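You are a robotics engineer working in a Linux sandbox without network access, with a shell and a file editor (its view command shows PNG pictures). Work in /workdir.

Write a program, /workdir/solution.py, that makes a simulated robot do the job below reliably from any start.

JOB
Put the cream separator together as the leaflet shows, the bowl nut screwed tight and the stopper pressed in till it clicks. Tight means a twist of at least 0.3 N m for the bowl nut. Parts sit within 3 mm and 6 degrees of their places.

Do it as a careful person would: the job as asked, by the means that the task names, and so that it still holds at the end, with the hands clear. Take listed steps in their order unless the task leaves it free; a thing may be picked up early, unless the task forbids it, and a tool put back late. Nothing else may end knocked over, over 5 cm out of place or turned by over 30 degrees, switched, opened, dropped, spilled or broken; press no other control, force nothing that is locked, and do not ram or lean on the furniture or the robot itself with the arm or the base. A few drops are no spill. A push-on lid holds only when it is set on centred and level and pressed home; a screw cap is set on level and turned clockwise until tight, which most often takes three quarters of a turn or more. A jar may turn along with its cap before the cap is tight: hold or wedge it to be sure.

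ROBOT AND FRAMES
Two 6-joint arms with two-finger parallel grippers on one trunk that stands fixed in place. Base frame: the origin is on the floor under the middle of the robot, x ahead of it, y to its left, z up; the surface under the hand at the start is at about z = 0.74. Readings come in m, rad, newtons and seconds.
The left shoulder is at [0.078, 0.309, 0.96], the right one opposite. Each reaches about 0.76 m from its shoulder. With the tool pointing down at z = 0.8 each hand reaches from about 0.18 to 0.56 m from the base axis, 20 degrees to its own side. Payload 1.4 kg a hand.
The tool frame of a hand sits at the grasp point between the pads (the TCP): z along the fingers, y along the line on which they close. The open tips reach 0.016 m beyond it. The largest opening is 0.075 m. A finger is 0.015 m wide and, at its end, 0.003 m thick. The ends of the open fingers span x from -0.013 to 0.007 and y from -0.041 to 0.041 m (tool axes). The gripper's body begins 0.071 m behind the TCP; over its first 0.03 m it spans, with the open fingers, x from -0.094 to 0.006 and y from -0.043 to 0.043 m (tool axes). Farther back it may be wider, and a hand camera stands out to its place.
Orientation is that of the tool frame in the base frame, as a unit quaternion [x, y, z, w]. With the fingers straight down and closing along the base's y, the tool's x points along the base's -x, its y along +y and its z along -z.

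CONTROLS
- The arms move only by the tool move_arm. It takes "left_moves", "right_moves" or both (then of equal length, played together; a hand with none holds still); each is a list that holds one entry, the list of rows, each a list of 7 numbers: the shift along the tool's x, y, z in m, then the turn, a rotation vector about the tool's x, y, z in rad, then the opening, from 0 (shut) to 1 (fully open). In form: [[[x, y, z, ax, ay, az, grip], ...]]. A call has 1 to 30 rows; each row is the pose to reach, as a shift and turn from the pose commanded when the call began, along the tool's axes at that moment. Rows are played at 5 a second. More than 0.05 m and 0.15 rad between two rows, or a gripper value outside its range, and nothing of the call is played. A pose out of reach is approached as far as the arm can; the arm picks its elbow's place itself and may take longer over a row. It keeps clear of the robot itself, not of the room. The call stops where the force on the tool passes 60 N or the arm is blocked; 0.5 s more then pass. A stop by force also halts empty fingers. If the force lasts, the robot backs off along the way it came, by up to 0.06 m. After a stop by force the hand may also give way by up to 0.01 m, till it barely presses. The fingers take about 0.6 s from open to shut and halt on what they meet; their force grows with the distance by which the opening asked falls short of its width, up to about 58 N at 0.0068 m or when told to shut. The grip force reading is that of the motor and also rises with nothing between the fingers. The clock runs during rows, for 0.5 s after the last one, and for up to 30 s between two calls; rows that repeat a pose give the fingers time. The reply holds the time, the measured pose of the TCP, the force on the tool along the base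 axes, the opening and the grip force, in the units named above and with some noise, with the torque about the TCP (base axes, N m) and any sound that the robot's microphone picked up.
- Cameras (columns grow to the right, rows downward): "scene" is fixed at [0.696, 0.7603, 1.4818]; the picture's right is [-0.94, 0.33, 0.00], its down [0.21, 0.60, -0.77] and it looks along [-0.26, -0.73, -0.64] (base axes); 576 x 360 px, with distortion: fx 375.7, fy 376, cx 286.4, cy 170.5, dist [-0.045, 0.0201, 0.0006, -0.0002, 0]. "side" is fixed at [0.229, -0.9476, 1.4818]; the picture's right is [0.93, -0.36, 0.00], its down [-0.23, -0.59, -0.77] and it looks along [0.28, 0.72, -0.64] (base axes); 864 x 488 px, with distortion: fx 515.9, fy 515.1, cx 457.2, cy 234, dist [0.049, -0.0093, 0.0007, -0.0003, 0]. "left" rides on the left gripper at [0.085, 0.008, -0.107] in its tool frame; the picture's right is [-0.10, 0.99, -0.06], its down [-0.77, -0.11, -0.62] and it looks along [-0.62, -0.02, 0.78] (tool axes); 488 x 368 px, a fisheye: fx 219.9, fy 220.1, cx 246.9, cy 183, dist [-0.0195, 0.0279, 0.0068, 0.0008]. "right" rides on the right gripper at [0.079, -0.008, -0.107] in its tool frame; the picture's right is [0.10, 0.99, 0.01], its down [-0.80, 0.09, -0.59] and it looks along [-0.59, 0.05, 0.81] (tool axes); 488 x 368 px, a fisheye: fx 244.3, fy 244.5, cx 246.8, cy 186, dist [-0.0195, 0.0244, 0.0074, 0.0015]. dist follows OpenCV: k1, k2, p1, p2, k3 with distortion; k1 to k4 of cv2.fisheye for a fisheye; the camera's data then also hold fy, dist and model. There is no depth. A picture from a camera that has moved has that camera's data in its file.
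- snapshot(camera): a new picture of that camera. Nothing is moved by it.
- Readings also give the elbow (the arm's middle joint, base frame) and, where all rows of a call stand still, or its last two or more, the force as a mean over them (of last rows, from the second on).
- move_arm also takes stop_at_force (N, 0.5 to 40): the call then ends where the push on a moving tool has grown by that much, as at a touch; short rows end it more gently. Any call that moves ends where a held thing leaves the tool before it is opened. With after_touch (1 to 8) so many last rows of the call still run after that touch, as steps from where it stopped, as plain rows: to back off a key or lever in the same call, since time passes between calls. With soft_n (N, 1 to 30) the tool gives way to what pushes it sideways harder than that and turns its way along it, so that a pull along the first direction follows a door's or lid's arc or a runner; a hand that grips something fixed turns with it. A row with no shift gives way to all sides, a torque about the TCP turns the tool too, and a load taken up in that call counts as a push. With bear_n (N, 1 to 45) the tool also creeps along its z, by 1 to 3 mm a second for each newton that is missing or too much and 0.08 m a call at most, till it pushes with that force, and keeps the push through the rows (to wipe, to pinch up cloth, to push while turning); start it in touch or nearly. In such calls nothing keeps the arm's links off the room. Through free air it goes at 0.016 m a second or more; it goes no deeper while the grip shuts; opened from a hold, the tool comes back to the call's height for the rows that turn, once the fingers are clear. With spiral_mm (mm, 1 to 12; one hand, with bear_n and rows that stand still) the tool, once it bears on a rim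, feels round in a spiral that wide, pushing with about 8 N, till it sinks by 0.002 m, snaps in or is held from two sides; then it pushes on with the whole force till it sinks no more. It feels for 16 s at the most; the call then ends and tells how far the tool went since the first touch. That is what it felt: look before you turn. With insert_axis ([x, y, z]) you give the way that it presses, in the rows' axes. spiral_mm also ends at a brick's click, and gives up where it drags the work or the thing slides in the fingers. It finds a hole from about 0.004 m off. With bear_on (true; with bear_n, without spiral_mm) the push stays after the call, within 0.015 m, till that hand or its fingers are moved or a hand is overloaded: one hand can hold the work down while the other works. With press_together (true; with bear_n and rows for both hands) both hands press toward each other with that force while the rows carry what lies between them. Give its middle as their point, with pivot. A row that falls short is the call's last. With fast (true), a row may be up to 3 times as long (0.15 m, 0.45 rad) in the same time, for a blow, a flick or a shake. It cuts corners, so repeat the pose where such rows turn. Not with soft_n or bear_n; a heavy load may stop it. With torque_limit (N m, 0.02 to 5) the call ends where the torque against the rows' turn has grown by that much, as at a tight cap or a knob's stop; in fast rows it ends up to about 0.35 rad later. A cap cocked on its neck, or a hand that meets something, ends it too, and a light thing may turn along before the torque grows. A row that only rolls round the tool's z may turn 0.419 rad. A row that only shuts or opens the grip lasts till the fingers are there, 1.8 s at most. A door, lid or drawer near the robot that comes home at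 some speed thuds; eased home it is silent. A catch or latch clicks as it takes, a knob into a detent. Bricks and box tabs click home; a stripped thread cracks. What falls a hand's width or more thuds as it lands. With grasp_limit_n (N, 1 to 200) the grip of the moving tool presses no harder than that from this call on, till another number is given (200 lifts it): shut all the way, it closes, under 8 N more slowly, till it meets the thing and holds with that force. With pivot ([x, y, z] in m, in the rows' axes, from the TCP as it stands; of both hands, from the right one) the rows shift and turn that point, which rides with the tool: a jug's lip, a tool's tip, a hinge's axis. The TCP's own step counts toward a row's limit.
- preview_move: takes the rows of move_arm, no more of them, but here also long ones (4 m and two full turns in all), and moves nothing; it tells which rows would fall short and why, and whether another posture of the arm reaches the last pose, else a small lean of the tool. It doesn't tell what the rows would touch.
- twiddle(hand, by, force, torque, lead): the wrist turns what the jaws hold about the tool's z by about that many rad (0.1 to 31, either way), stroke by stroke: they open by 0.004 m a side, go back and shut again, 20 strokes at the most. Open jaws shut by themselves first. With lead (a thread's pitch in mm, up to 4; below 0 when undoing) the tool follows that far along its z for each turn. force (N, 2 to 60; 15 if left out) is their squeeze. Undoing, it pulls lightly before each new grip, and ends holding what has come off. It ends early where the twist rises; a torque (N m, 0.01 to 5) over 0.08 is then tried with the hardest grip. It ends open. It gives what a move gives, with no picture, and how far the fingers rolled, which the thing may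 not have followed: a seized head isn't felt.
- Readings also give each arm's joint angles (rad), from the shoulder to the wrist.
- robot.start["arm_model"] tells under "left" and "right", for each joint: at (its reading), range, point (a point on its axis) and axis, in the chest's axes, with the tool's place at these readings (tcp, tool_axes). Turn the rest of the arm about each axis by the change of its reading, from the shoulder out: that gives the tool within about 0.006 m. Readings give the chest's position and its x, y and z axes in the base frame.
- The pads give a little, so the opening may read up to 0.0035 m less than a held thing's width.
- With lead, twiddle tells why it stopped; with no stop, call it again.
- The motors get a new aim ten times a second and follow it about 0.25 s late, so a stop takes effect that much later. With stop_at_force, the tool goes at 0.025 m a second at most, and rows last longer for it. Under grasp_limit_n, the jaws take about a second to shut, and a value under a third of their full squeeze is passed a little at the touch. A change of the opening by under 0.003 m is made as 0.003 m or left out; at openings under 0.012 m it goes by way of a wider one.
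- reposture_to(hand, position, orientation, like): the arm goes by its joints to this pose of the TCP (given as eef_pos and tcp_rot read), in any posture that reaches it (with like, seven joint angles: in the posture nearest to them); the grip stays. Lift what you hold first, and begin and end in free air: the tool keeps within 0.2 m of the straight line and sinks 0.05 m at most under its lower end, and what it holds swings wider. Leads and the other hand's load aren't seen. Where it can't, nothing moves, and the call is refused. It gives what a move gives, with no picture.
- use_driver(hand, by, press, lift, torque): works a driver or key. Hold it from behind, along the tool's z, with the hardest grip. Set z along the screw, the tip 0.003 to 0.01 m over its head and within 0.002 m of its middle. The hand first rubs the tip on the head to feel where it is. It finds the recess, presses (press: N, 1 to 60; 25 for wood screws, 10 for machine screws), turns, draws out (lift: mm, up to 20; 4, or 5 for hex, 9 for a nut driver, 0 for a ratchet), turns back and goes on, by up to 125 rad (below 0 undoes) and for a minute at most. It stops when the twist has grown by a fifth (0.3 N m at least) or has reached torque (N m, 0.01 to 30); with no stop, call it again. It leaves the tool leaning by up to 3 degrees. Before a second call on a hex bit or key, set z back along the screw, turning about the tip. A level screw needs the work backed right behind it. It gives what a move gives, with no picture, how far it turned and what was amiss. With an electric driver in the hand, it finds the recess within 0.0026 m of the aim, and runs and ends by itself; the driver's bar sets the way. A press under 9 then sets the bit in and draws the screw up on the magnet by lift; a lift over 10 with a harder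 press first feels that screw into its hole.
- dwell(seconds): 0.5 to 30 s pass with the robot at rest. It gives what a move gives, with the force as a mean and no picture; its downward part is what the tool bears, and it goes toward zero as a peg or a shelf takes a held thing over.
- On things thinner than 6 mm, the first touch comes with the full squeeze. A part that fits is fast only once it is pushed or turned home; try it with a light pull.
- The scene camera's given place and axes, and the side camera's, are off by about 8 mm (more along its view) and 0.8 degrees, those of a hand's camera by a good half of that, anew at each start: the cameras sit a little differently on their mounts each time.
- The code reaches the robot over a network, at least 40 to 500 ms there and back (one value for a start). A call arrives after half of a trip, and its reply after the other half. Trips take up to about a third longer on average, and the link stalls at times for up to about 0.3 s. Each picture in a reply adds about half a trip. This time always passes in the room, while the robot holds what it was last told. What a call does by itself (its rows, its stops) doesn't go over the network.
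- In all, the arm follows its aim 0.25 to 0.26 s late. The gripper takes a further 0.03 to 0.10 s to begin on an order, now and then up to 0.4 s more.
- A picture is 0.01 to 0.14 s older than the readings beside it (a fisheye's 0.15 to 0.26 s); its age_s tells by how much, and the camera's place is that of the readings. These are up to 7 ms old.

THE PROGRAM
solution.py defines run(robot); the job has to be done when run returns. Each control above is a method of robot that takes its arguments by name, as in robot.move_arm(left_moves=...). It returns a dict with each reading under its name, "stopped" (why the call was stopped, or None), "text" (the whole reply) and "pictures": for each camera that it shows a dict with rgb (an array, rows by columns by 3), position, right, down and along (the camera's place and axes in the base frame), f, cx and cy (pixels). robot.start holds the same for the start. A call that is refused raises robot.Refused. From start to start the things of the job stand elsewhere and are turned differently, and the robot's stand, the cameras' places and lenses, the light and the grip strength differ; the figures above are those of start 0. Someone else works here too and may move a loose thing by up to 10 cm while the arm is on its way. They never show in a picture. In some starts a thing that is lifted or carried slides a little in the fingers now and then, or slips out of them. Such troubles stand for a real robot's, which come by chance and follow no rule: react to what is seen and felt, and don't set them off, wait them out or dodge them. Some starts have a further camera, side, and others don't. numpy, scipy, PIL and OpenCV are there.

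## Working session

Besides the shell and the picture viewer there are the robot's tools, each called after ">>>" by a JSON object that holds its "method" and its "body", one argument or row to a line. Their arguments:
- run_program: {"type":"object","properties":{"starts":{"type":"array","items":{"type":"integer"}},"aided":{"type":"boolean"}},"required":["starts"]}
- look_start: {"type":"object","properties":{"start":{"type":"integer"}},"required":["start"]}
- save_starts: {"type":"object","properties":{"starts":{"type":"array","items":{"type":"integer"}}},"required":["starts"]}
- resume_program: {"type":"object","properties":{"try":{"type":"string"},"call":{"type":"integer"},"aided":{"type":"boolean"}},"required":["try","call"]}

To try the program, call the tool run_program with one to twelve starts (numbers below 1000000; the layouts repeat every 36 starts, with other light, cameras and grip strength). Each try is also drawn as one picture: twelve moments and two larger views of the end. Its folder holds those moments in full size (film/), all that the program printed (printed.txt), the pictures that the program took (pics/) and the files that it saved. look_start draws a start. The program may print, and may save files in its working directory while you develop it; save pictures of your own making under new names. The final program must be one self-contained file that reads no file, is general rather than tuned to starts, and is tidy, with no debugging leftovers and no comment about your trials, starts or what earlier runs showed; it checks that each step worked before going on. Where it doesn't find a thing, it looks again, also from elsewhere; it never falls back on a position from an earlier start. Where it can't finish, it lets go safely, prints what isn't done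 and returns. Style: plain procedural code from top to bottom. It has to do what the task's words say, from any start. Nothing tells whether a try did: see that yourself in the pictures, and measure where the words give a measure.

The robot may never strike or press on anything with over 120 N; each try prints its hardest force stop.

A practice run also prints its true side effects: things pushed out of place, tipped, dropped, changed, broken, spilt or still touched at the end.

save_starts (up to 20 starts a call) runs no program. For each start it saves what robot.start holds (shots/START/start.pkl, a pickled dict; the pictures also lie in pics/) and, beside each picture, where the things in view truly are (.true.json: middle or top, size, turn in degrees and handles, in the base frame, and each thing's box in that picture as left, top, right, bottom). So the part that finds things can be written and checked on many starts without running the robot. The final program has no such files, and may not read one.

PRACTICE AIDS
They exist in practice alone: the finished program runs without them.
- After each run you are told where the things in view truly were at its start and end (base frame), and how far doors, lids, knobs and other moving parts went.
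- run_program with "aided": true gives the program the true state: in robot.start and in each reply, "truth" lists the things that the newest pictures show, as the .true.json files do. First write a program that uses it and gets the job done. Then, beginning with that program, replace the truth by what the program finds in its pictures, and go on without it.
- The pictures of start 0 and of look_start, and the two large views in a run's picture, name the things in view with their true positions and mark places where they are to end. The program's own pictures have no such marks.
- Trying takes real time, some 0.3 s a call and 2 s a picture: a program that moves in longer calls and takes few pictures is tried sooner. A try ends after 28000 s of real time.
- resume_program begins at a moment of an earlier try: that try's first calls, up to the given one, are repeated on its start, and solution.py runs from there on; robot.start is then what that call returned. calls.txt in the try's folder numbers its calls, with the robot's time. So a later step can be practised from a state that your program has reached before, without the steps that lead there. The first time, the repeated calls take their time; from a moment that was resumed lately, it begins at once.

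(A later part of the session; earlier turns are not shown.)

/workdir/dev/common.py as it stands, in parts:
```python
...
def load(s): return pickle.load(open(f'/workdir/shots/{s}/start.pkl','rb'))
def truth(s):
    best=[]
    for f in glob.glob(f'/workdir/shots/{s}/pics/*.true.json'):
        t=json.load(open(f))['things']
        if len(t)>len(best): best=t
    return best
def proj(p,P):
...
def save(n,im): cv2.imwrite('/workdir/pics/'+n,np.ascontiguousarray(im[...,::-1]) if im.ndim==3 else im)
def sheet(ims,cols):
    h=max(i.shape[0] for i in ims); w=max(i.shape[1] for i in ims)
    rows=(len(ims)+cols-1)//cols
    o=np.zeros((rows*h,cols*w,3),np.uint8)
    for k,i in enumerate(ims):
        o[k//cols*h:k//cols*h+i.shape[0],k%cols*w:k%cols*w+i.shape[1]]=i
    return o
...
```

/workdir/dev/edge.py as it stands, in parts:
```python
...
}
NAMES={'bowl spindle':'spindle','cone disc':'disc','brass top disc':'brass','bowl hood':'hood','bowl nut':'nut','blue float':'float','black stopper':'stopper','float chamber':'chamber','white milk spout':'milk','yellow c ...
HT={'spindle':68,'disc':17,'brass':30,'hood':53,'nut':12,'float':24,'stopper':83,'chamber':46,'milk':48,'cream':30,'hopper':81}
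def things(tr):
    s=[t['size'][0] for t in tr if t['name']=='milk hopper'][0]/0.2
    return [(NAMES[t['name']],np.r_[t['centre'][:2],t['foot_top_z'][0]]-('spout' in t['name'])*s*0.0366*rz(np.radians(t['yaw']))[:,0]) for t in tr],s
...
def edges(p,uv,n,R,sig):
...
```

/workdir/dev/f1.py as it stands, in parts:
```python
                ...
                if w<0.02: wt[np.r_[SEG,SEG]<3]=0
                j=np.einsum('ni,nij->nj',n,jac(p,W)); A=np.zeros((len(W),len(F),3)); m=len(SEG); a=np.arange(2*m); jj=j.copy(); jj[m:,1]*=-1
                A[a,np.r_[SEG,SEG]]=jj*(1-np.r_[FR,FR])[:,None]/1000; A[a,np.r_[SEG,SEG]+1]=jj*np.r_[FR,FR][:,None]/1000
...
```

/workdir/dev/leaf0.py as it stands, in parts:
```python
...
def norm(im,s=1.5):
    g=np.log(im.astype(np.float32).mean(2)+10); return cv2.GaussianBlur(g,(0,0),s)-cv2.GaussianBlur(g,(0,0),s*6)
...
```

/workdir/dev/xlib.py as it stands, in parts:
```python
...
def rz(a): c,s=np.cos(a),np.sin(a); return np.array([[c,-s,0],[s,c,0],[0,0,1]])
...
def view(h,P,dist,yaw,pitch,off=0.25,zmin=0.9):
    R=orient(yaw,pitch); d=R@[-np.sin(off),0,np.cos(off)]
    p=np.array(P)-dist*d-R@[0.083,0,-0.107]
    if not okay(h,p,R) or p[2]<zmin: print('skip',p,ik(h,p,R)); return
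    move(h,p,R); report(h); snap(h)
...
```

```bash
cd /workdir/dev; cat > g1.py <<'E'
from edge import *
print(pickle.load(open('base.pkl','rb')))
B=pickle.load(open('base.pkl','rb'))
ims=[]
def side(p,c,yaw,s,x0,x1,z0,z1,res=0.4,y=0):
    Z,X=np.meshgrid(np.arange(z1,z0,-res),np.arange(x0,x1,res),indexing='ij')
    W=c+np.stack([X,X*0+y,Z],-1)@rz(yaw).T*s/1000; uv=proj(p,W).astype(np.float32)
    im=cv2.remap(p['rgb'],uv[...,0],uv[...,1],cv2.INTER_CUBIC)
    for x in range(x0,x1,10):
        for z in range(z0,z1,10): cv2.circle(im,(int((x-x0)/res),int((z1-z)/res)),1+(x%50==0 and z%50==0),(255,0,255),-1)
    return im
for st in(3,1,4):
    P=[p for p in pickle.load(open(f'cal{st}.pkl','rb')).values() if p['fit']>.6 and p['n']>400]; tr=truth(st); O,s=things(tr)
    for (n,c),t in zip(O,tr):
        if n in('milk','cream'):
            yaw=np.radians(t['yaw']); m=c+rz(yaw)@[.09,0,.015]
            def q(p):
                v=p['position']-m; D=np.linalg.norm(v); u=proj(p,m)
                return abs(v@rz(yaw)[:,1])/D/D**.5*(40<u[0]<450 and 20<u[1]<170)
            P.sort(key=q,reverse=True); ims+=[side(p,c,yaw,s,0,150,-20,60) for p in P[:2]]
save('a.png',sheet(ims,4))
E
python g1.py; python -c "
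from common import *
d=load(3); print({k:v for k,v in d['pictures']['left'].items() if k!='rgb'}); print(d['text'][:1500])"
```

```text
{3: array([ 0.423, -0.006,  0.747]), 1: array([ 0.481, -0.114,  0.733]), 4: array([0.506, 0.007, 0.744])}
{'position': array([0.2049, 0.1789, 1.1292]), 'right': array([ 0.0878,  0.9926, -0.084 ]), 'down': array([ 0.7612, -0.0124,  0.6484]), 'along': array([ 0.6426, -0.1209, -0.7566]), 'f': 219.5, 'cx': 244.5, 'cy': 183.5, 'fy': 219.7, 'dist': array([-0.0137,  0.0297,  0.0041,  0.0012]), 'model': 'fisheye', 'age_s': 0.237}
clock: 0.0
left_eef_pos: [0.2848, 0.1749, 1.0236]
left_tcp_rot: [-0.001, 1.0, 0.001, 0.001]
left_contact_force: [0.4, 0.5, 0.4]
left_torque: [-0.01, -0.02, 0.01]
left_grip_width: 0.0749
left_finger_force: 0.0
left_joint angles: [0.436, 0.105, 0.0, 1.543, 1.494, 1.573, 0.438]
left_elbow: [0.103, 0.28, 1.223]
right_eef_pos: [0.308, -0.2986, 1.0228]
right_tcp_rot: [-0.003, 1.0, 0.002, 0.002]
right_contact_force: [0.0, -0.6, 0.2]
right_torque: [0.0, -0.02, -0.04]
right_grip_width: 0.0749
right_finger_force: 0.0
right_joint angles: [0.003, 0.082, 0.0, 1.569, 1.485, 1.567, -0.002]
right_elbow: [0.1021, -0.3001, 1.2232]
chest position: [0.0001, 0.0002, 0.96]
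chest axes: [[1.0, 0.0, 0.0], [0.0, 1.0, 0.0], [0.0, 0.0, 1.0]]
```

View /workdir/pics/a.png

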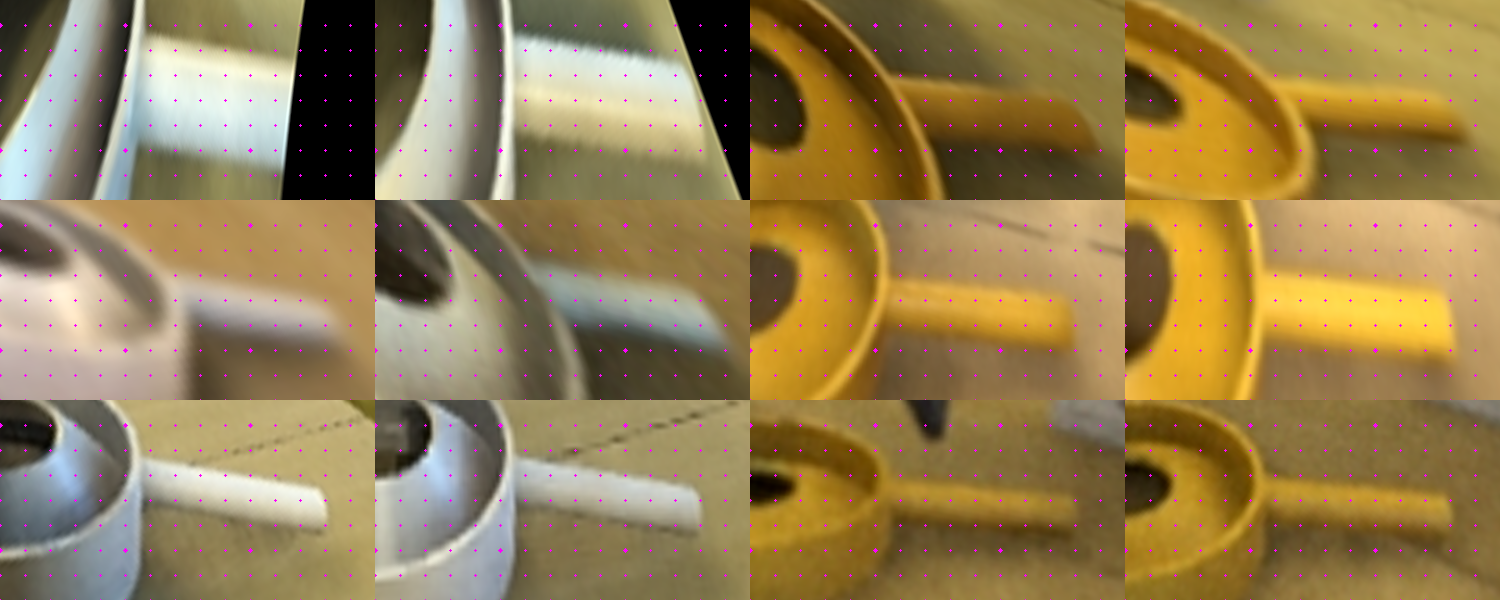

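```bash
cd /workdir/dev; cat > g2.py <<'E'
from edge import *
B=pickle.load(open('base.pkl','rb'))
ims=[]
def plan(P,c,yaw,s,x0,x1,y0,y1,z,res,grid):
    X,Y=np.meshgrid(np.arange(x1,x0,-res),np.arange(y1,y0,-res),indexing='ij')
    W=c+np.stack([X,Y,X*0+z],-1)@rz(yaw).T*s/1000; A=[]
    for p in P:
        uv=proj(p,W).astype(np.float32); im=cv2.remap(p['rgb'],uv[...,0],uv[...,1],cv2.INTER_CUBIC).astype(np.float16)
        im[(uv[...,1]>160)|(uv[...,1]<2)|(np.hypot(uv[...,0]-244,uv[...,1]-184)>235)]=np.nan
        if np.isfinite(im).mean()>.2: A.append(im)
    im=np.ascontiguousarray(np.nan_to_num(np.nanmedian(A[:25],0)).astype(np.uint8))
    for x in range(x0,x1,grid):
        for y in range(y0,y1,grid): cv2.circle(im,(int((y1-y)/res),int((x1-x)/res)),1+(x%(5*grid)==0 and y%(5*grid)==0),(0,255,255),-1)
    return im
for st in(3,1,4):
    P=[p for p in pickle.load(open(f'cal{st}.pkl','rb')).values() if p['fit']>.6 and p['n']>400]; tr=truth(st); O,s=things(tr); D=dict(O); yaw=np.radians(tr[-1]['yaw']+90)
    c=D['stopper'].copy(); c[2]=B[st][2]
    ims.append(np.hstack([plan(P,B[st],yaw,s,-100,100,-100,100,5,.45,10)[:440],plan(P,c,yaw,s,-150,70,-70,310,10,.5,10)]))
save('a.png',sheet(ims,1))
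E
python g2.py 2>/dev/null
```

```text
(no output)
```

View /workdir/pics/a.png

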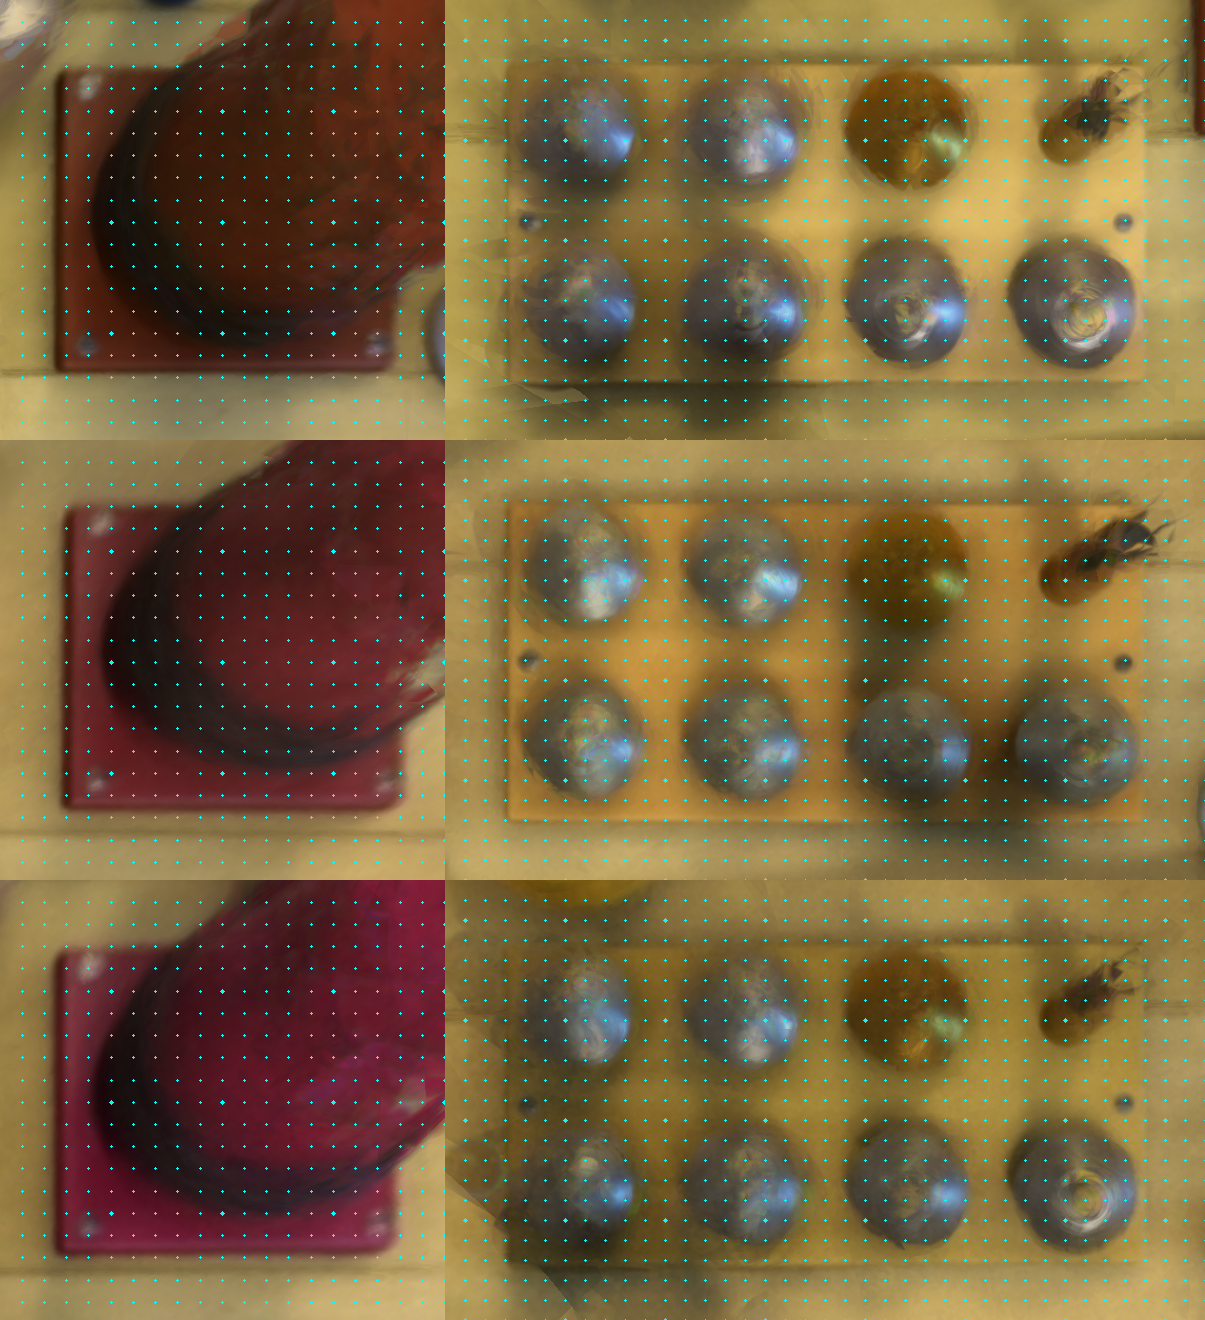

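```bash
mkdir -p /workdir/dev/src; cd /workdir/dev/src; cat > a_model.py <<'E'
"""Puts the cream separator together.

The shapes of the parts are fitted to the edges in the hand cameras' pictures. One Kalman filter holds the
places of all things together with the errors of both arms, so every look also calibrates the arm that took it.
Poses are 4 x 4 matrices in metres; shapes are given in millimetres at nominal size.
"""
import itertools

import cv2
import numpy as np
from scipy.spatial import ConvexHull
from scipy.spatial.transform import Rotation

MM = 0.001
DEG = np.pi / 180
SIDES = {"left": 1, "right": -1}
OTHER = {"left": "right", "right": "left"}


# ---------------------------------------------------------------- geometry

def twist(v):
    """Pose from a shift and a rotation vector."""
    v = np.asarray(v, float)
    pose = np.zeros(v.shape[:-1] + (4, 4))
    pose[..., :3, :3] = Rotation.from_rotvec(v[..., 3:].reshape(-1, 3)).as_matrix().reshape(v.shape[:-1] + (3, 3))
    pose[..., :3, 3] = v[..., :3]
    pose[..., 3, 3] = 1
    return pose


def untwist(pose):
    turn = Rotation.from_matrix(pose[..., :3, :3].reshape(-1, 3, 3)).as_rotvec()
    return np.concatenate([pose[..., :3, 3], turn.reshape(pose.shape[:-2] + (3,))], -1)


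def frame(x=0.0, y=0.0, z=0.0, rx=0.0, ry=0.0, rz=0.0):
    return twist(np.stack(np.broadcast_arrays(x, y, z, rx, ry, rz), -1))


def inv(pose):
    return np.linalg.inv(pose)


def apply(pose, points):
    return points @ np.swapaxes(pose[..., :3, :3], -1, -2) + pose[..., None, :3, 3]


def norm(v):
    return np.linalg.norm(v, axis=-1)


def unit(v):
    return v / (norm(v)[..., None] + 1e-12)


def wrap(angle):
    return (angle + np.pi) % (2 * np.pi) - np.pi


def heading(pose):
    return np.arctan2(pose[..., 1, 0], pose[..., 0, 0])


def lean(pose):
    return np.arccos(np.clip(pose[..., 2, 2], -1, 1))


def solid(profile, place=np.eye(4)):
    """Solid of revolution from (radius, height) corners, with a table of the distances from it."""
    profile = np.array(profile + profile[:1], float)
    inside = np.zeros((2 * int(profile[:, 1].max()) + 241, 2 * int(profile[:, 0].max()) + 121), np.uint8)
    cv2.fillPoly(inside, [np.round(2 * profile + [0, 120]).astype(np.int32)], 1)
    distance = cv2.distanceTransform(1 - inside, cv2.DIST_L2, 5) - cv2.distanceTransform(inside, cv2.DIST_L2, 5)
    return {"profile": profile * MM, "place": place, "distance": distance * MM / 2}


def block(low, high, gap=25):
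    """Convex block between two level rectangles (x0, x1, y0, y1, z), as planes and as a cloud of points."""
    corners = np.array([[[(r[i], r[2 + j], r[4]) for r in (low, high)] for j in (0, 1)] for i in (0, 1)], float)
    shares = [np.linspace(0, 1, 2 + int(norm(np.diff(corners, axis=k)).max() / gap)) for k in range(3)]
    cloud = np.einsum("ia,jb,kc,ijkd->abcd", *[np.array([1 - s, s]) for s in shares], corners)
    planes = np.unique(ConvexHull(corners.reshape(-1, 3) * MM).equations.round(5), axis=0)
    return {"planes": planes, "cloud": cloud.reshape(-1, 3) * MM}


def box(x0, x1, y0, y1, z0, z1, gap=30):
    return block((x0, x1, y0, y1, z0), (x0, x1, y0, y1, z1), gap)


def polyline(*corners):
    return [np.array(pair, float) * MM for pair in zip(corners, corners[1:])]


def rectangle(x, y, z):
    return polyline((x, y, z), (-x, y, z), (-x, -y, z), (x, -y, z), (x, y, z))


def shape(*solids, blocks=(), lines=()):
    return {"solids": solids, "blocks": blocks, "lines": lines}


def pipe(height, slope):
    return solid([(0, 0), (7, 0), (7, 74), (0, 74)], frame(54 * MM, 0, height * MM, ry=np.pi / 2 + slope))


# ---------------------------------------------------------------- shapes of the things and of the robot

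SHAPES = {
    "base": shape(solid([(0, 5), (62, 5), (63.5, 30), (52, 44), (52, 89), (55, 91.5), (55, 103), (52, 103),
                         (52, 95), (16, 95), (16, 97), (0, 97)]),
                  blocks=[box(-67, 67, -75, 75, 0, 6), box(-6, 6, -6, 6, 97, 109)], lines=rectangle(67, 75, 5)),
    "spindle": shape(solid([(0, 0), (34, 0), (34, 4.5), (27, 4.5), (12.5, 19.5), (8.8, 19.5), (8.8, 65.5),
                            (7, 68), (0, 68)])),
    "disc": shape(solid([(27.5, 0), (29, 0.7), (14, 16.8), (9.4, 17), (9.4, 15.5), (13, 15.5)])),
    "top disc": shape(solid([(27.5, 0), (29, 1), (13.7, 17.3), (11.8, 17.3), (11.8, 30), (9.4, 30), (9.4, 15.5),
                             (13, 15.5)])),
    "hood": shape(solid([(31, 0), (33.5, 0), (33.5, 23), (16, 43), (16, 53), (9.2, 53), (9.2, 43), (31, 22)])),
    "nut": shape(solid([(9, 0), (14.5, 0), (14.5, 12), (9, 12)])),
    "milk spout": shape(solid([(49, 0), (51, 0), (51, 7), (55, 7), (55, 43), (51.8, 43), (51.8, 15), (43, 15),
                               (42, 33), (24.5, 48), (22.5, 48), (40, 31), (40, 12), (49, 12)]), pipe(26, 0.15)),
    "cream spout": shape(solid([(49, 0), (51, 0), (51, 7), (55, 7), (55, 30), (51.8, 30), (51.8, 13), (18, 25),
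                                (49, 11)]), pipe(19, 0.09)),
    "float chamber": shape(solid([(3, 0), (51, 0), (51, 7), (55, 7), (55, 46), (51.8, 46), (51.8, 19.5),
                                  (28.5, 19.5), (28.5, 23), (26, 23), (26, 19.5), (3, 19.5)])),
    "float": shape(solid([(0, 0), (24, 0), (24, 9), (7, 9), (7, 22.5), (5, 24), (0, 24)])),
    "hopper": shape(solid([(7.5, 0), (51, 0), (51, 7), (55, 7), (100, 44), (100, 81), (96.8, 81), (96.8, 46),
                           (53.2, 10), (11.3, 10), (11.3, 25), (7.5, 25)])),
    "stopper": shape(solid([(0, 0), (7, 0), (7, 14), (10, 14), (10, 17), (5, 18), (5, 67), (11.8, 67), (11.8, 81),
                            (10, 83), (0, 83)])),
}
FINGER_EDGE = [(-45.2, 39.1, -32.8), (-16, 37.2, 0.9), (-4, 37.4, 15.1), (6.1, 37.5, 15.3), (7.8, 39.3, 13),
               (8, 43.9, -13.4), (8.1, 58.8, -49.9), (10.9, 57.6, -55.5)]
SHAPES["fingers"] = shape(lines=polyline(*FINGER_EDGE) + polyline(*[(x, -y, z) for x, y, z in FINGER_EDGE]))

FINGER = [block((-4, 7, 0, 3, 16), (-28, 8, 0, 6.5, -13), 7), block((-28, 8, 0, 6.5, -13), (-68, 8, 0, 21.5, -50), 17),
          block((-68, 9, 0, 21.5, -50), (-95, 11, 0, 21.5, -64), 23)]
PALM = [box(-95, 10, -50, 50, -87, -58), box(-74, -14, -30, 30, -195, -87, 31)]
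CAMERA = box(-14, 14, -14, 14, -28, -1)
BRACKET = box(-15, 85, -14, 14, -134, -114)
LINKS = [box(-36, 36, -36, 36, 0, 300, 80), box(-35, 275, -33, 33, 28, 92, 45), box(-32, 105, -33, 33, -33, 105, 40)]
PLATFORM = box(-150, 150, -420, 420, 840, 905, 500)
DOWN = np.diag([-1.0, 1, -1, 1])
SHOULDER = {hand: frame(0.06, 0.3 * side, 0.96) for hand, side in SIDES.items()}
LOWEST = np.array([-2.0, -1.2, 0.5, -1.52, -1.5, -2.03])
HIGHEST = np.array([2.0, 2.0, 2.6, 1.52, 1.5, 2.03])


def links(q):
    """Upper arm, forearm, wrist and tool in the shoulder's frame."""
    upper = frame(rz=q[..., 0]) @ frame(0.02, ry=q[..., 1])
    fore = upper @ frame(z=0.264, ry=q[..., 2] - np.pi / 2)
    wrist = fore @ frame(0.245, 0, 0.06, ry=q[..., 3] - np.pi / 2) @ frame(z=-0.074)
    tool = wrist @ frame(rx=q[..., 4]) @ frame(rz=q[..., 5]) @ DOWN @ frame(0.044, 0, 0.1663)
    return upper, fore, wrist, tool


def solve(tool):
    """Joint angles for a tool pose in the shoulder's frame; out of reach, the elbow comes out beyond its range."""
    wrist = (tool @ [-0.044, 0, -0.1663, 1])[..., :3]
    yaw = np.arctan2(wrist[..., 1], wrist[..., 0])
    m = frame(rz=-yaw) @ tool @ DOWN
    pitch = np.arctan2(m[..., 0, 2], m[..., 2, 2])
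    x = norm(wrist[..., :2]) - 0.02 + 0.074 * np.sin(pitch)
    z = wrist[..., 2] + 0.074 * np.cos(pitch)
    upper, fore = 0.264, np.hypot(0.245, 0.06)
    bend = np.arccos(np.clip((x * x + z * z - upper ** 2 - fore ** 2) / (2 * upper * fore), -1, 1))
    shoulder = np.arctan2(x, z) - np.arctan2(fore * np.sin(bend), upper + fore * np.cos(bend))
    elbow = bend + np.arctan2(0.06, 0.245)
    return np.stack([yaw, shoulder, elbow, pitch + np.pi - shoulder - elbow,
                     -np.arcsin(np.clip(m[..., 1, 2], -1, 1)), np.arctan2(m[..., 1, 0], m[..., 1, 1])], -1)


def leeway(q):
    """Angle left to the nearest end of a joint's range."""
    return np.minimum(q - LOWEST, HIGHEST - q).min(-1)


def attitude(yaw, pitch):
    """Tool turned so that its fingers point down and, by pitch, outward along yaw."""
    return frame(rz=yaw) @ frame(ry=-np.asarray(pitch)) @ DOWN


# ---------------------------------------------------------------- what is known: the filter's state

SCALE, TABLE = 0, 1
ARM_SIGMA = np.r_[np.array([0.6, 0.6, 1.2, 3.5, 1.5, 2.5]) * DEG,  # joint offsets
                  np.full(4, 0.3 * DEG), 0.001,                    # sag, play in the first joint
                  0.012, 0.004, 0.008, 0.01, 0.02, 0.003,          # the shoulder's seat
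                  np.full(3, 0.003),                               # the hand's length
                  0.004, 0.004, 0.005, np.full(3, 0.007),          # the camera's seat
                  np.full(3, 0.0006), np.full(3, 0.002)]           # wobble, which changes with the posture
ARM = {"left": np.arange(2, 34), "right": np.arange(34, 66)}
PLAY = 0.0018
STANDING = np.array([0.004, 0.004, 0.0003, 0.002, 0.002, 0.08])
known = {}
arms = {}
things = []


def hand_pose(hand, q=None, slack=None, x=None):
    """Where the tool truly is at the joint readings q."""
    q = arms[hand]["q"] if q is None else q
    slack = arms[hand]["slack"] if slack is None else slack
    c = (known["x"] if x is None else x)[..., ARM[hand]]
    tool = links(q + joint_errors(c, q, slack))[-1]
    return SHOULDER[hand] @ twist(c[..., 11:17]) @ tool @ hand_error(c)


def joint_errors(c, q, slack):
    lever = np.sin(np.concatenate([np.cumsum(q[..., 1:4], -1), q[..., 4:5]], -1))
    sag = c[..., 6:10] * lever
    nothing = 0 * sag[..., :1]
    return c[..., :6] + np.concatenate([nothing - (PLAY + c[..., 10:11]) * slack, sag, nothing], -1)


def hand_error(c):
    return twist(np.concatenate([c[..., 17:20] + c[..., 26:29], c[..., 29:32]], -1))


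def joints_for(hand, pose, slack=0.0):
    """Joint readings at which the tool truly has this pose."""
    c = known["x"][ARM[hand]]
    q = solve(inv(SHOULDER[hand] @ twist(c[11:17])) @ pose @ inv(hand_error(c)))
    return q - joint_errors(c, q - c[:6], slack)


def mount(hand, x=None):
    return arms[hand]["mount"] @ twist((known["x"] if x is None else x)[..., ARM[hand][20:26]])


def camera_pose(hand, x=None):
    return hand_pose(hand, x=x) @ mount(hand, x)


def parent_pose(parent, x):
    if parent in SIDES:
        return hand_pose(parent, x=x)
    return frame(z=x[..., TABLE]) if parent == "table" else pose_of(named(parent), x)


def pose_of(thing, x=None):
    x = known["x"] if x is None else x
    return parent_pose(thing["parent"], x) @ thing["rest"] @ twist(x[..., thing["at"]])


def size_of(thing, x=None):
    scale = (known["x"] if x is None else x)[..., SCALE]
    return scale ** 0 if thing["kind"] in ("fingers", "leaflet") else scale


def named(kind):
    return next((thing for thing in things if thing["kind"] == kind), None)


def attach(thing, parent, pose, sigma):
    """Forget what was known of a thing's place: it now rides on parent, at about this pose."""
    at = thing["at"]
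    thing.update(parent=parent, rest=inv(parent_pose(parent, known["x"])) @ pose)
    known["x"][at] = 0
    known["P"][at, :] = known["P"][:, at] = 0
    known["P"][at, at] = np.square(sigma)


def loosen(thing, sigma):
    """Allow for a held thing having moved in the fingers; sigma is in the tool's axes."""
    spread = untwist(inv(thing["rest"]) @ twist(np.diag(sigma) * 1e-3) @ thing["rest"]) * 1e3
    known["P"][np.ix_(thing["at"], thing["at"])] += spread.T @ spread


def add_thing(kind, parent, pose, sigma):
    thing = {"kind": kind, "at": len(known["x"]) + np.arange(6)}
    known["x"] = np.r_[known["x"], np.zeros(6)]
    known["P"] = np.pad(known["P"], (0, 6))
    attach(thing, parent, pose, sigma)
    things.append(thing)
    return thing


def forget(thing):
    things[:] = [other for other in things if other is not thing]


def scaled(pose, size):
    return pose @ np.diag([size, size, size, 1])


def hand_blocks(hand, width):
    """The hand's blocks with their places in the tool's frame."""
    camera = mount(hand)
    parts = [(b, np.eye(4)) for b in PALM] + [(CAMERA, camera), (BRACKET, frame(y=camera[1, 3] / 2))]
    return parts + [(b, np.diag([1, side, 1, 1]) @ frame(y=width / 2)) for b in FINGER for side in (1, -1)]


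def arm_blocks(hand):
    tool = hand_pose(hand)
    parts = [(b, SHOULDER[hand] @ link) for b, link in zip(LINKS, links(arms[hand]["q"]))]
    return parts + [(b, tool @ place) for b, place in hand_blocks(hand, arms[hand]["width"])]


def bodies(chosen):
    """Solids and blocks of these things with their places, size included."""
    found = []
    for thing in chosen:
        pose, form = scaled(pose_of(thing), size_of(thing)), SHAPES[thing["kind"]]
        found += [(s, pose @ s["place"]) for s in form["solids"]] + [(b, pose) for b in form["blocks"]]
    return found
E
cat > b_see.py <<'E'


# ---------------------------------------------------------------- seeing

def project(picture, points):
    """Pixels of points given in the camera's frame."""
    off = norm(points[..., :2]) + 1e-12
    angle = np.minimum(np.arctan2(off, points[..., 2]), 1.5)
    bent = angle * np.polyval([*picture["dist"][3::-1], 1], angle * angle) / off
    return points[..., :2] * bent[..., None] * [picture["f"], picture["fy"]] + [picture["cx"], picture["cy"]]


def in_view(picture, pixels):
    rows, columns = picture["rgb"].shape[:2]
    inside = norm(pixels - [picture["cx"], picture["cy"]]) < 0.47 * columns
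    return inside & (pixels[..., 1] > 3) & (pixels[..., 1] < rows - 4)


def sample(image, pixels, how=cv2.INTER_LINEAR):
    return cv2.remap(image, pixels.astype(np.float32), None, how, borderMode=cv2.BORDER_REPLICATE)


def edge_field(image):
    """Strength of the edges times the cosine and sine of twice and four times their direction."""
    gx, gy = cv2.Sobel(image, -1, 1, 0) / 8, cv2.Sobel(image, -1, 0, 1) / 8
    xx, xy, yy = (gx * gx).mean(2), (gx * gy).mean(2), (gy * gy).mean(2)
    power = xx + yy + 1e-6
    c, s = (xx - yy) / power, 2 * xy / power
    return np.dstack([c, s, c * c - s * s, 2 * c * s]) * (power / (power + 9))[..., None]


def edge_weights(normals):
    angle = np.arctan2(normals[..., 1], normals[..., 0])
    return np.stack([np.cos(2 * angle), np.sin(2 * angle), np.cos(4 * angle), np.sin(4 * angle)], -1) / 2


def prepare(picture, hand):
    image = cv2.GaussianBlur(np.sqrt(picture["rgb"].astype(np.float32) + 12) * 22, (0, 0), 0.6)
    field = edge_field(image)
    blurred = {blur: cv2.GaussianBlur(field, (0, 0), blur) for blur in (4.0, 2.0, 1.0)}
    return dict(picture, hand=hand, image=image, field=field, blurred=blurred,
                arms={name: dict(arm) for name, arm in arms.items()})


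def behind(body, points, eye):
    """Which of the points a solid or block hides from the eye, all in its own frame."""
    ray = eye - points
    if "planes" in body:
        depth = points @ body["planes"][:, :3].T + body["planes"][:, 3] - 0.0012
        rate = ray @ body["planes"][:, :3].T + 1e-12
        enter = np.where(rate < 0, -depth / rate, 0).max(1)
        leave = np.where(rate > 0, -depth / rate, 1).min(1)
        return (np.maximum(enter, 0) < leave) & (enter < 0.9)
    hidden = np.zeros(len(points), bool)
    radius, height = body["profile"].max(0)
    near = norm(np.cross(unit(ray), eye - [0, 0, height / 2])) < np.hypot(radius, height / 2)
    if near.any():
        points, length, ray = points[near], norm(ray[near])[:, None], unit(ray[near])
        r, z = body["profile"][:-1].T
        dr, dz = np.diff(body["profile"], axis=0).T
        dz = np.where(abs(dz) < 1e-6, 1e-6, dz)
        e, f = r + dr / dz * (points[:, 2:] - z), dr / dz * ray[:, 2:]
        a = (ray[:, :2] ** 2).sum(1)[:, None] - f * f + 1e-15
        b = (points[:, :2] * ray[:, :2]).sum(1)[:, None] - e * f
        root = b * b - a * ((points[:, :2] ** 2).sum(1)[:, None] - e * e)
        along = (np.sqrt(np.maximum(root, 0)) * [[[1]], [[-1]]] - b) / a
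        share = (points[:, 2:] + along * ray[:, 2:] - z) / dz
        hidden[near] = ((root > 0) & (along > 0.0004) & (along < length) & (abs(share - 0.5) <= 0.5)).any((0, 2))
    return hidden


def concealed(points, eye, screens):
    hidden = np.zeros(len(points), bool)
    for body, place in screens:
        local = apply(inv(place), np.vstack([points, eye]))
        hidden |= behind(body, local[:-1], local[-1])
    return hidden


def outline(kind, eye, step):
    """Points on a shape's edges and contours as seen from the eye, and their directions, in its own frame."""
    form, points, tangents, probes = SHAPES[kind], [], [], []
    for body in form["solids"]:
        x, y, z = apply(inv(body["place"]), eye[None])[0]
        rows = []
        for (r0, z0), (r1, z1) in zip(body["profile"], body["profile"][1:]):
            if r0 > 0:
                count = int(np.clip(2 * np.pi * r0 / step, 10, 80))
                rows += [(r0, z0, k * 2 * np.pi / count, 0, 0, 1) for k in range(count)]
            if z1 - z0 > 0.002:
                grazing = (r0 + (r1 - r0) / (z1 - z0) * (z - z0)) / (np.hypot(x, y) + 1e-9)
                count = int(np.clip(np.hypot(r1 - r0, z1 - z0) / step * 0.8, 1, 20)) * (abs(grazing) < 0.98)
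                for share, side in itertools.product((np.arange(count) + 0.5) / max(count, 1), (1, -1)):
                    rows.append((r0 + share * (r1 - r0), z0 + share * (z1 - z0),
                                 np.arctan2(y, x) + side * np.arccos(grazing), r1 - r0, z1 - z0, 0))
        r, z, angle, dr, dz, round_ = np.array(rows).T
        c, s, out = np.cos(angle), np.sin(angle), 1.01 - 0.01 * round_
        points.append(apply(body["place"], np.c_[r * c, r * s, z]))
        probes.append(apply(body["place"], np.c_[r * c * out, r * s * out, z]))
        tangents.append(np.c_[dr * c - round_ * s, dr * s + round_ * c, dz] @ body["place"][:3, :3].T)
    for start, end in form["lines"]:
        count = int(np.clip(norm(end - start) / step, 2, 30))
        points.append(start + np.outer((np.arange(count) + 0.5) / count, end - start))
        probes.append(points[-1])
        tangents.append(np.tile(end - start, (count, 1)))
    shown = ~concealed(np.vstack(probes), eye, [(body, body["place"]) for body in form["solids"]])
    return np.vstack(points)[shown], unit(np.vstack(tangents))[shown]


def screens_for(thing):
    """Everything that may hide a thing from a camera."""
    if thing["kind"] == "fingers":
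        return []
    return bodies(t for t in things if t is not thing) + arm_blocks("left") + arm_blocks("right") + [
        (PLATFORM, np.eye(4))]


def visible_outline(picture, kind, camera, pose, screens):
    eye = (inv(pose) @ camera)[:3, 3]
    points, tangents = outline(kind, eye, 2.5 * norm(eye) / picture["f"])
    shown = in_view(picture, project(picture, apply(inv(camera) @ pose, points)))
    if shown.any():
        shown[shown] = ~concealed(apply(pose, points[shown]), camera[:3, 3], screens)
    return points[shown], tangents[shown], shown.mean()


def trace(picture, relative, points, tangents):
    """Pixels and normals of outline points, and how the pixels move with the thing's pose and size."""
    moved = np.stack([points, points + 1e-5 * tangents, *(points + 1e-5 * axis for axis in np.eye(3))])
    pixels = project(picture, apply(relative, moved))
    rates = (pixels[1:] - pixels[0]).transpose(1, 2, 0) / 1e-5
    normals = unit(rates[:, ::-1, 0] * [-1, 1])
    shift = rates[..., 1:]
    return pixels[0], normals, np.dstack([shift, np.cross(points[:, None], shift), shift @ points[..., None]])


def nearest_edges(picture, pixels, normals, reach):
    """Distance in pixels along each normal to the likeliest edge, and a weight for its strength."""
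    steps = np.arange(-np.ceil(2 * reach) - 1, np.ceil(2 * reach) + 1.1, 0.5)
    across = pixels[:, None] + steps[:, None] * normals[:, None]
    along = (normals[:, ::-1] * [1, -1])[:, None]
    colour = sum(sample(picture["image"], across + k * along, cv2.INTER_CUBIC) for k in (-1, 0, 1)) / 3
    slope = np.sqrt(((colour[:, 2:] - colour[:, :-2]) ** 2).mean(2))
    before, here, after = slope[:, :-2], slope[:, 1:-1], slope[:, 2:]
    strength = np.where((here >= before) & (here > after) & (here > 2), here / (here + 5), 0)
    best = np.arange(len(pixels)), (strength * np.exp(-0.5 * (steps[2:-2] / reach) ** 2)).argmax(1)
    offset = steps[2:-2] + 0.25 * (before - after) / np.minimum(before - 2 * here + after, -1e-6)
    return np.where(strength[best] > 0, offset[best], 0), strength[best]


def guesses(picture, pixels, normals, rates, doubt):
    """A few changes of pose, within the doubt, that bring an outline onto edges; searched from coarse to fine."""
    rng = np.random.default_rng(0)
    some = rng.permutation(len(pixels))[:160]
    pixels, weights, rates = pixels[some], edge_weights(normals[some]).astype(np.float32), rates[some]
    across = np.einsum("ni,nij->nj", normals[some], rates)
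    metric, tight = across.T @ across / len(some), np.linalg.inv(doubt)
    extent = np.sqrt(np.trace(metric @ doubt))
    kept, spread = np.zeros((1, 7)), 2 * doubt
    for blur in [b for b in picture["blurred"] if b < 0.6 * extent or b == 1.0]:
        tries = kept[rng.integers(len(kept), size=1500)] + rng.normal(size=(1500, 7)) @ np.linalg.cholesky(spread).T
        tries[:len(kept)] = kept
        found = sample(picture["blurred"][blur], pixels + (tries @ rates.reshape(-1, 7).T).reshape(1500, -1, 2))
        score = found.reshape(1500, -1) @ weights.ravel() * np.exp(-0.01 * ((tries @ tight) * tries).sum(1))
        kept, enough = [], 0.75 * score.max()
        while len(kept) < (3 if blur == 1.0 else 8) and (not kept or score.max() > abs(enough)):
            kept.append(tries[score.argmax()])
            score[(((tries - kept[-1]) @ metric) * (tries - kept[-1])).sum(1) < 1.5 * blur ** 2] = -np.inf
        kept, spread = np.array(kept), np.linalg.inv(tight + 3 * metric / blur ** 2)
    return kept


def fit_outline(picture, relative, points, tangents, change, doubt, reaches):
    """Draws an outline onto the nearest edges. Gives the change of pose, its information and the match."""
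    tight = np.linalg.inv(doubt)
    for reach in reaches:
        pixels, normals, rates = trace(picture, scaled(relative @ twist(change[:6]), 1 + change[6]), points, tangents)
        offset, strength = nearest_edges(picture, pixels, normals, reach)
        across, step = np.einsum("ni,nij->nj", normals, rates), np.zeros(7)
        for _ in range(3):
            miss = offset - across @ step
            weight = strength / (1 + (miss / (0.45 * reach)) ** 2) * min(1.5, 200 / len(points))
            information = across.T @ (across * weight[:, None])
            step = np.linalg.solve(information + tight, across.T @ (weight * offset) - tight @ change)
        change = change + step
    aligned = (sample(picture["field"], pixels[None])[0] * edge_weights(normals)).sum(1)
    return change, information, np.mean(np.maximum(aligned, 0) * (strength > 0) * np.exp(-miss ** 2))


def measure(picture, thing):
    """Looks for a thing near its expected place in a picture; None if too little of it is in view."""
    hand, x = picture["hand"], known["x"]
    camera, pose, screens = camera_pose(hand), scaled(pose_of(thing), size_of(thing)), screens_for(thing)
    points, tangents, share = visible_outline(picture, thing["kind"], camera, pose, screens)
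    if len(points) < 15 or share < 0.15:
        return None
    varied = np.vstack([x, x + 1e-6 * np.eye(len(x))])
    seen, sizes = inv(camera_pose(hand, varied)) @ pose_of(thing, varied), size_of(thing, varied)
    slope = np.c_[untwist(inv(seen[0]) @ seen[1:]), sizes[1:] / sizes[0] - 1].T / 1e-6
    slope[:3] /= sizes[0]
    flaw = np.r_[np.full(3, 0.0001 + 0.0008 * norm(seen[0, :3, 3])), np.full(3, 0.004), 0.003]
    doubt = slope @ known["P"] @ slope.T + np.diag(flaw ** 2)
    relative, tight = inv(camera) @ pose, np.linalg.inv(doubt)
    fits = [fit_outline(picture, relative, points, tangents, guess, doubt, (2.0, 1.3, 1.0))
            for guess in guesses(picture, *trace(picture, relative, points, tangents), doubt)]
    change = max(fits, key=lambda fit: fit[2] * np.exp(-0.01 * fit[0] @ tight @ fit[0]))[0]
    points, tangents, share = visible_outline(picture, thing["kind"], camera, pose @ twist(change[:6]), screens)
    if len(points) < 15:
        return None
    change, information, match = fit_outline(picture, relative, points, tangents, change, doubt, (1.3, 1.0, 1.0))
    return {"change": change, "information": information, "match": match, "share": share, "count": len(points),
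            "surprise": change @ tight @ change, "slope": slope, "tight": tight}


def believe(seen):
    gain = known["P"] @ seen["slope"].T @ seen["tight"]
    learnt = np.linalg.inv(seen["tight"]) - np.linalg.inv(seen["tight"] + seen["information"])
    known["x"] = known["x"] + gain @ seen["change"]
    known["P"] = known["P"] - gain @ learnt @ gain.T
    known["P"] = (known["P"] + known["P"].T) / 2


def convincing(seen):
    return seen is not None and seen["match"] > 0.2 and seen["surprise"] < 30
E
cd ..; cat > p1.py <<'E'
import time,sys,common as cm, edge as eg
exec(open('src/a_model.py').read()+open('src/b_see.py').read())
def rdpose(r,h):
    T=np.eye(4); T[:3,:3]=Rotation.from_quat(r[h+'_tcp_rot']).as_matrix(); T[:3,3]=r[h+'_eef_pos']; return T
def note(r):
    for h in SIDES:
        q=solve(inv(SHOULDER[h])@rdpose(r,h)); a=arms[h]
        a['slack']=np.clip(a.get('slack',0)+(q[0]-a.get('q',q)[0])/PLAY,-1,1); a['q']=q; a['width']=r[h+'_grip_width']
def overlay(p,k=2):
    im=cm.up(p['rgb'],k); cam=camera_pose(p['hand'])
    for t in things:
        pose=scaled(pose_of(t),size_of(t)); P=visible_outline(p,t['kind'],cam,pose,screens_for(t))[0]
        for u,v in (project(p,apply(inv(cam)@pose,P))+.5)*k-.5: cv2.circle(im,(int(u*16),int(v*16)),9,(0,255,0),-1,cv2.LINE_AA,4)
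    return im[::-1,::-1]
st=int(sys.argv[1]); L=cm.log(6,st); r=L[0][2]; tr=cm.truth(st); O,s=eg.things(tr); import pickle; B=pickle.load(open('base.pkl','rb'))[st]
known.update(x=np.r_[1,.74,np.zeros(64)],P=np.diag(np.r_[.05,.008,ARM_SIGMA,ARM_SIGMA]**2))
for h in SIDES:
    p=r['pictures'][h]; C=np.eye(4); C[:3]=np.c_[p['right'],p['down'],p['along'],p['position']]; arms[h]=dict(mount=twist(untwist(inv(rdpose(r,h))@C)))
note(r)
for h in SIDES:
    f=add_thing('fingers',h,hand_pose(h),np.zeros(6)); m=measure(prepare(r['pictures'][h],h),f); believe(m); forget(f); print(h,m['match'],m['surprise'],(mount(h)-arms[h]['mount'])[:3,3]*1e3,pickle.load(open('fing.pkl','rb'))[1][st,h][:3]*1e3)
N={'brass':'top disc','milk':'milk spout','cream':'cream spout','chamber':'float chamber'}
add_thing('base','table',frame(*B[:2],.74),STANDING)
for (n,c),t in zip(O,tr): add_thing(N.get(n,n),'table',frame(*c[:2],c[2]-B[2]+.74,rz=t['yaw']*DEG),STANDING*[1,1,3,1,1,1])
ims=[];k=0
for e in L[1:]:
    if 'left_eef_pos' in e[2]: note(e[2])
    for h,p in e[2].get('pictures',{}).items():
        if h not in SIDES: continue
        k+=1
        if (k-1)%76>13: continue
        t0=time.time(); p=prepare(p,h); o=[]
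        for t in things:
            m=measure(p,t)
            if m: o.append('%s %.2f/%d'%(t['kind'][:3],m['match'],m['surprise']))
            if convincing(m): believe(m)
        print(k,h,'%.1fs'%(time.time()-t0),known['x'][:2].round(4),' '.join(o))
        if (k-1)%76 in(0,1,9): ims.append(overlay(p))
print(s,B); print(np.array([pose_of(t)[:3,3]-c for t,(n,c) in zip(things[1:],O)]).T.round(4)*1e3)
cm.save('a.png',cm.sheet(ims,2))
E
python p1.py 3 | cut -c1-230
```

```text
left 0.7831796168403966 2.3253648808074345 [ 1.548  -1.4985 -5.9611] [ 1.1452 -2.1481 -5.6313]
right 0.8670488436425425 4.8496390765675965 [ 0.3328  3.6138 -8.128 ] [ 0.2245  3.304  -7.4343]
1 left 0.2s [1.0475 0.7412] bas 0.60/2 top 0.63/1 cre 0.64/3 flo 0.54/0 flo 0.56/1 hop 0.61/0 sto 0.65/0
2 left 0.4s [1.0443 0.744 ] bas 0.45/5 spi 0.46/0 dis 0.68/0 dis 0.57/0 dis 0.84/0 dis 0.78/0 dis 0.55/0 dis 0.47/0 top 0.60/2 hoo 0.41/0 cre 0.62/0 flo 0.43/0 flo 0.49/0 hop 0.62/0 nut 0.65/0 sto 0.59/1
3 left 0.3s [1.0455 0.744 ] bas 0.43/1 dis 0.61/0 dis 0.53/0 dis 0.60/0 dis 0.41/0 dis 0.36/0 top 0.58/0 cre 0.58/1 flo 0.48/0 flo 0.43/0 hop 0.50/4 sto 0.46/0
4 left 0.3s [1.047  0.7456] bas 0.48/1 spi 0.42/0 dis 0.73/4 top 0.71/0 hoo 0.32/1 cre 0.68/6 flo 0.55/0 flo 0.48/0 hop 0.60/1 sto 0.67/2
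5 left 0.3s [1.0496 0.7437] bas 0.37/10 dis 0.72/2 dis 0.82/1 top 0.61/2 mil 0.42/0 cre 0.69/2 flo 0.48/1 flo 0.45/0 nut 0.46/0 sto 0.55/0
6 left 0.2s [1.051  0.7429] bas 0.40/1 dis 0.82/2 top 0.57/2 mil 0.40/0 cre 0.74/3 flo 0.49/3 flo 0.55/0 nut 0.44/0 sto 0.67/2
7 left 0.3s [1.0487 0.7451] bas 0.36/4 dis 0.45/5 dis 0.58/3 dis 0.49/2 dis 0.52/0 dis 0.65/1 top 0.41/2 cre 0.60/2 flo 0.41/3 flo 0.30/1 sto 0.43/1
8 left 0.2s [1.0482 0.7452] dis 0.47/1 dis 0.64/0 dis 0.48/1 dis 0.69/0 top 0.52/0 cre 0.63/1 flo 0.46/1 flo 0.37/1 sto 0.47/0
9 left 0.2s [1.0472 0.7454] bas 0.39/3 cre 0.67/9 flo 0.48/4 flo 0.39/2 hop 0.49/9 sto 0.45/0
10 left 0.3s [1.0475 0.7462] dis 0.50/0 dis 0.59/2 dis 0.72/6 dis 0.53/3 dis 0.52/1 dis 0.58/1 top 0.54/1 hoo 0.36/0 mil 0.40/1 cre 0.61/0 flo 0.33/2 nut 0.41/0
11 left 0.2s [1.0471 0.7459] bas 0.41/3 dis 0.57/1 dis 0.74/0 top 0.59/0 cre 0.68/0 flo 0.48/0 flo 0.37/0 hop 0.62/0 sto 0.50/1
12 left 0.2s [1.0464 0.7464] dis 0.49/2 dis 0.48/0 dis 0.50/0 dis 0.54/2 top 0.72/3 cre 0.67/5 flo 0.59/6 flo 0.47/1
13 left 0.3s [1.0464 0.7464] bas 0.40/1 dis 0.72/0 dis 0.69/0 dis 0.84/0 dis 0.61/1 dis 0.47/0 dis 0.56/0 top 0.61/0 cre 0.66/0 flo 0.45/0 flo 0.41/0 hop 0.57/0 sto 0.59/3
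14 left 0.2s [1.0464 0.7467] bas 0.33/5 dis 0.44/0 dis 0.74/1 dis 0.69/0 dis 0.43/1 top 0.56/1 cre 0.71/1 flo 0.41/1 sto 0.56/0
77 right 0.3s [1.0466 0.7468] bas 0.47/0 spi 0.57/8 dis 0.52/2 dis 0.31/0 dis 0.27/0 top 0.39/0 hoo 0.60/1 mil 0.69/0 cre 0.50/0 flo 0.56/0 flo 0.40/1 hop 0.58/8 sto 0.44/0
78 right 0.3s [1.0466 0.7473] bas 0.48/1 spi 0.64/4 dis 0.30/1 dis 0.42/0 dis 0.50/0 dis 0.59/0 dis 0.37/0 dis 0.36/0 top 0.44/0 hoo 0.67/2 cre 0.53/0 flo 0.39/0 hop 0.58/3 sto 0.50/0
79 right 0.3s [1.0471 0.7478] bas 0.36/6 spi 0.50/3 dis 0.17/0 dis 0.13/0 dis 0.30/0 dis 0.40/0 dis 0.19/0 dis 0.15/0 top 0.25/0 hoo 0.59/0 mil 0.58/1 cre 0.39/0 hop 0.49/2 nut 0.73/3 sto 0.30/0
80 right 0.2s [1.0473 0.7506] bas 0.41/0 spi 0.49/19 hoo 0.56/7 mil 0.55/2 flo 0.60/1 flo 0.40/0 hop 0.57/4 nut 0.73/3
81 right 0.3s [1.047  0.7517] bas 0.42/1 spi 0.59/3 dis 0.33/0 dis 0.25/0 dis 0.29/0 dis 0.34/0 dis 0.32/0 top 0.48/0 hoo 0.66/1 cre 0.51/0 flo 0.47/0 flo 0.29/0 hop 0.58/1 nut 0.59/0
82 right 0.3s [1.0467 0.7488] bas 0.43/7 spi 0.54/2 dis 0.39/0 dis 0.27/0 dis 0.23/0 dis 0.33/0 dis 0.40/0 dis 0.18/0 top 0.32/0 hoo 0.62/2 flo 0.39/1 hop 0.61/0 nut 0.73/0 sto 0.39/0
83 right 0.3s [1.0473 0.7488] bas 0.40/5 spi 0.54/2 hoo 0.51/0 mil 0.57/2 flo 0.34/1 hop 0.52/0 nut 0.70/0
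84 right 0.3s [1.0475 0.7487] bas 0.41/0 spi 0.58/0 dis 0.19/1 dis 0.24/1 dis 0.34/1 dis 0.26/0 dis 0.22/0 top 0.26/0 hoo 0.58/2 flo 0.40/1 flo 0.37/0 nut 0.74/0 sto 0.23/0
85 right 0.3s [1.0467 0.7499] bas 0.35/2 spi 0.58/25 dis 0.31/0 dis 0.35/1 dis 0.43/1 dis 0.57/1 hoo 0.62/15 hop 0.48/5 nut 0.62/6
86 right 0.3s [1.0467 0.75  ] bas 0.37/1 spi 0.60/1 dis 0.27/0 dis 0.30/1 dis 0.43/1 dis 0.46/2 dis 0.36/0 dis 0.25/0 top 0.46/1 hoo 0.61/0 mil 0.66/0 cre 0.48/0 flo 0.37/0 nut 0.59/0 sto 0.45/0
87 right 0.2s [1.0468 0.7498] bas 0.36/1 spi 0.64/1 hoo 0.53/2 mil 0.55/3 flo 0.41/1 hop 0.59/0 nut 0.70/1
88 right 0.2s [1.0465 0.7497] bas 0.41/1 spi 0.54/5 hoo 0.49/7 mil 0.53/5 hop 0.55/6 nut 0.58/1
89 right 0.2s [1.0468 0.7496] bas 0.49/14 spi 0.53/16 flo 0.26/2 flo 0.35/2 hop 0.65/2 nut 0.66/6 sto 0.19/0
90 right 0.2s [1.0467 0.7494] bas 0.32/2 spi 0.42/1 hoo 0.51/2 mil 0.52/0 flo 0.21/0 flo 0.20/0 hop 0.49/1
1.0499999999999998 [ 0.423 -0.006  0.747]
[[-0.6  0.5  0.6 -0.3 -0.3 -0.   0.1  0.3 -0.5 -0.9 -0.4  0.2  0.4 -0.9 -1.1  0.5]
 [ 0.1  0.8  0.3 -0.2  0.3  0.2 -0.2  0.4 -0.3 -0.2 -0.6 -0.5 -0.4  0.3  0.3 -0.1]
 [ 3.3  2.4  2.4  2.4  2.2  2.3  2.3  1.8  3.2  1.1  2.2  2.3  2.5  1.3  2.7  2.9]]
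```

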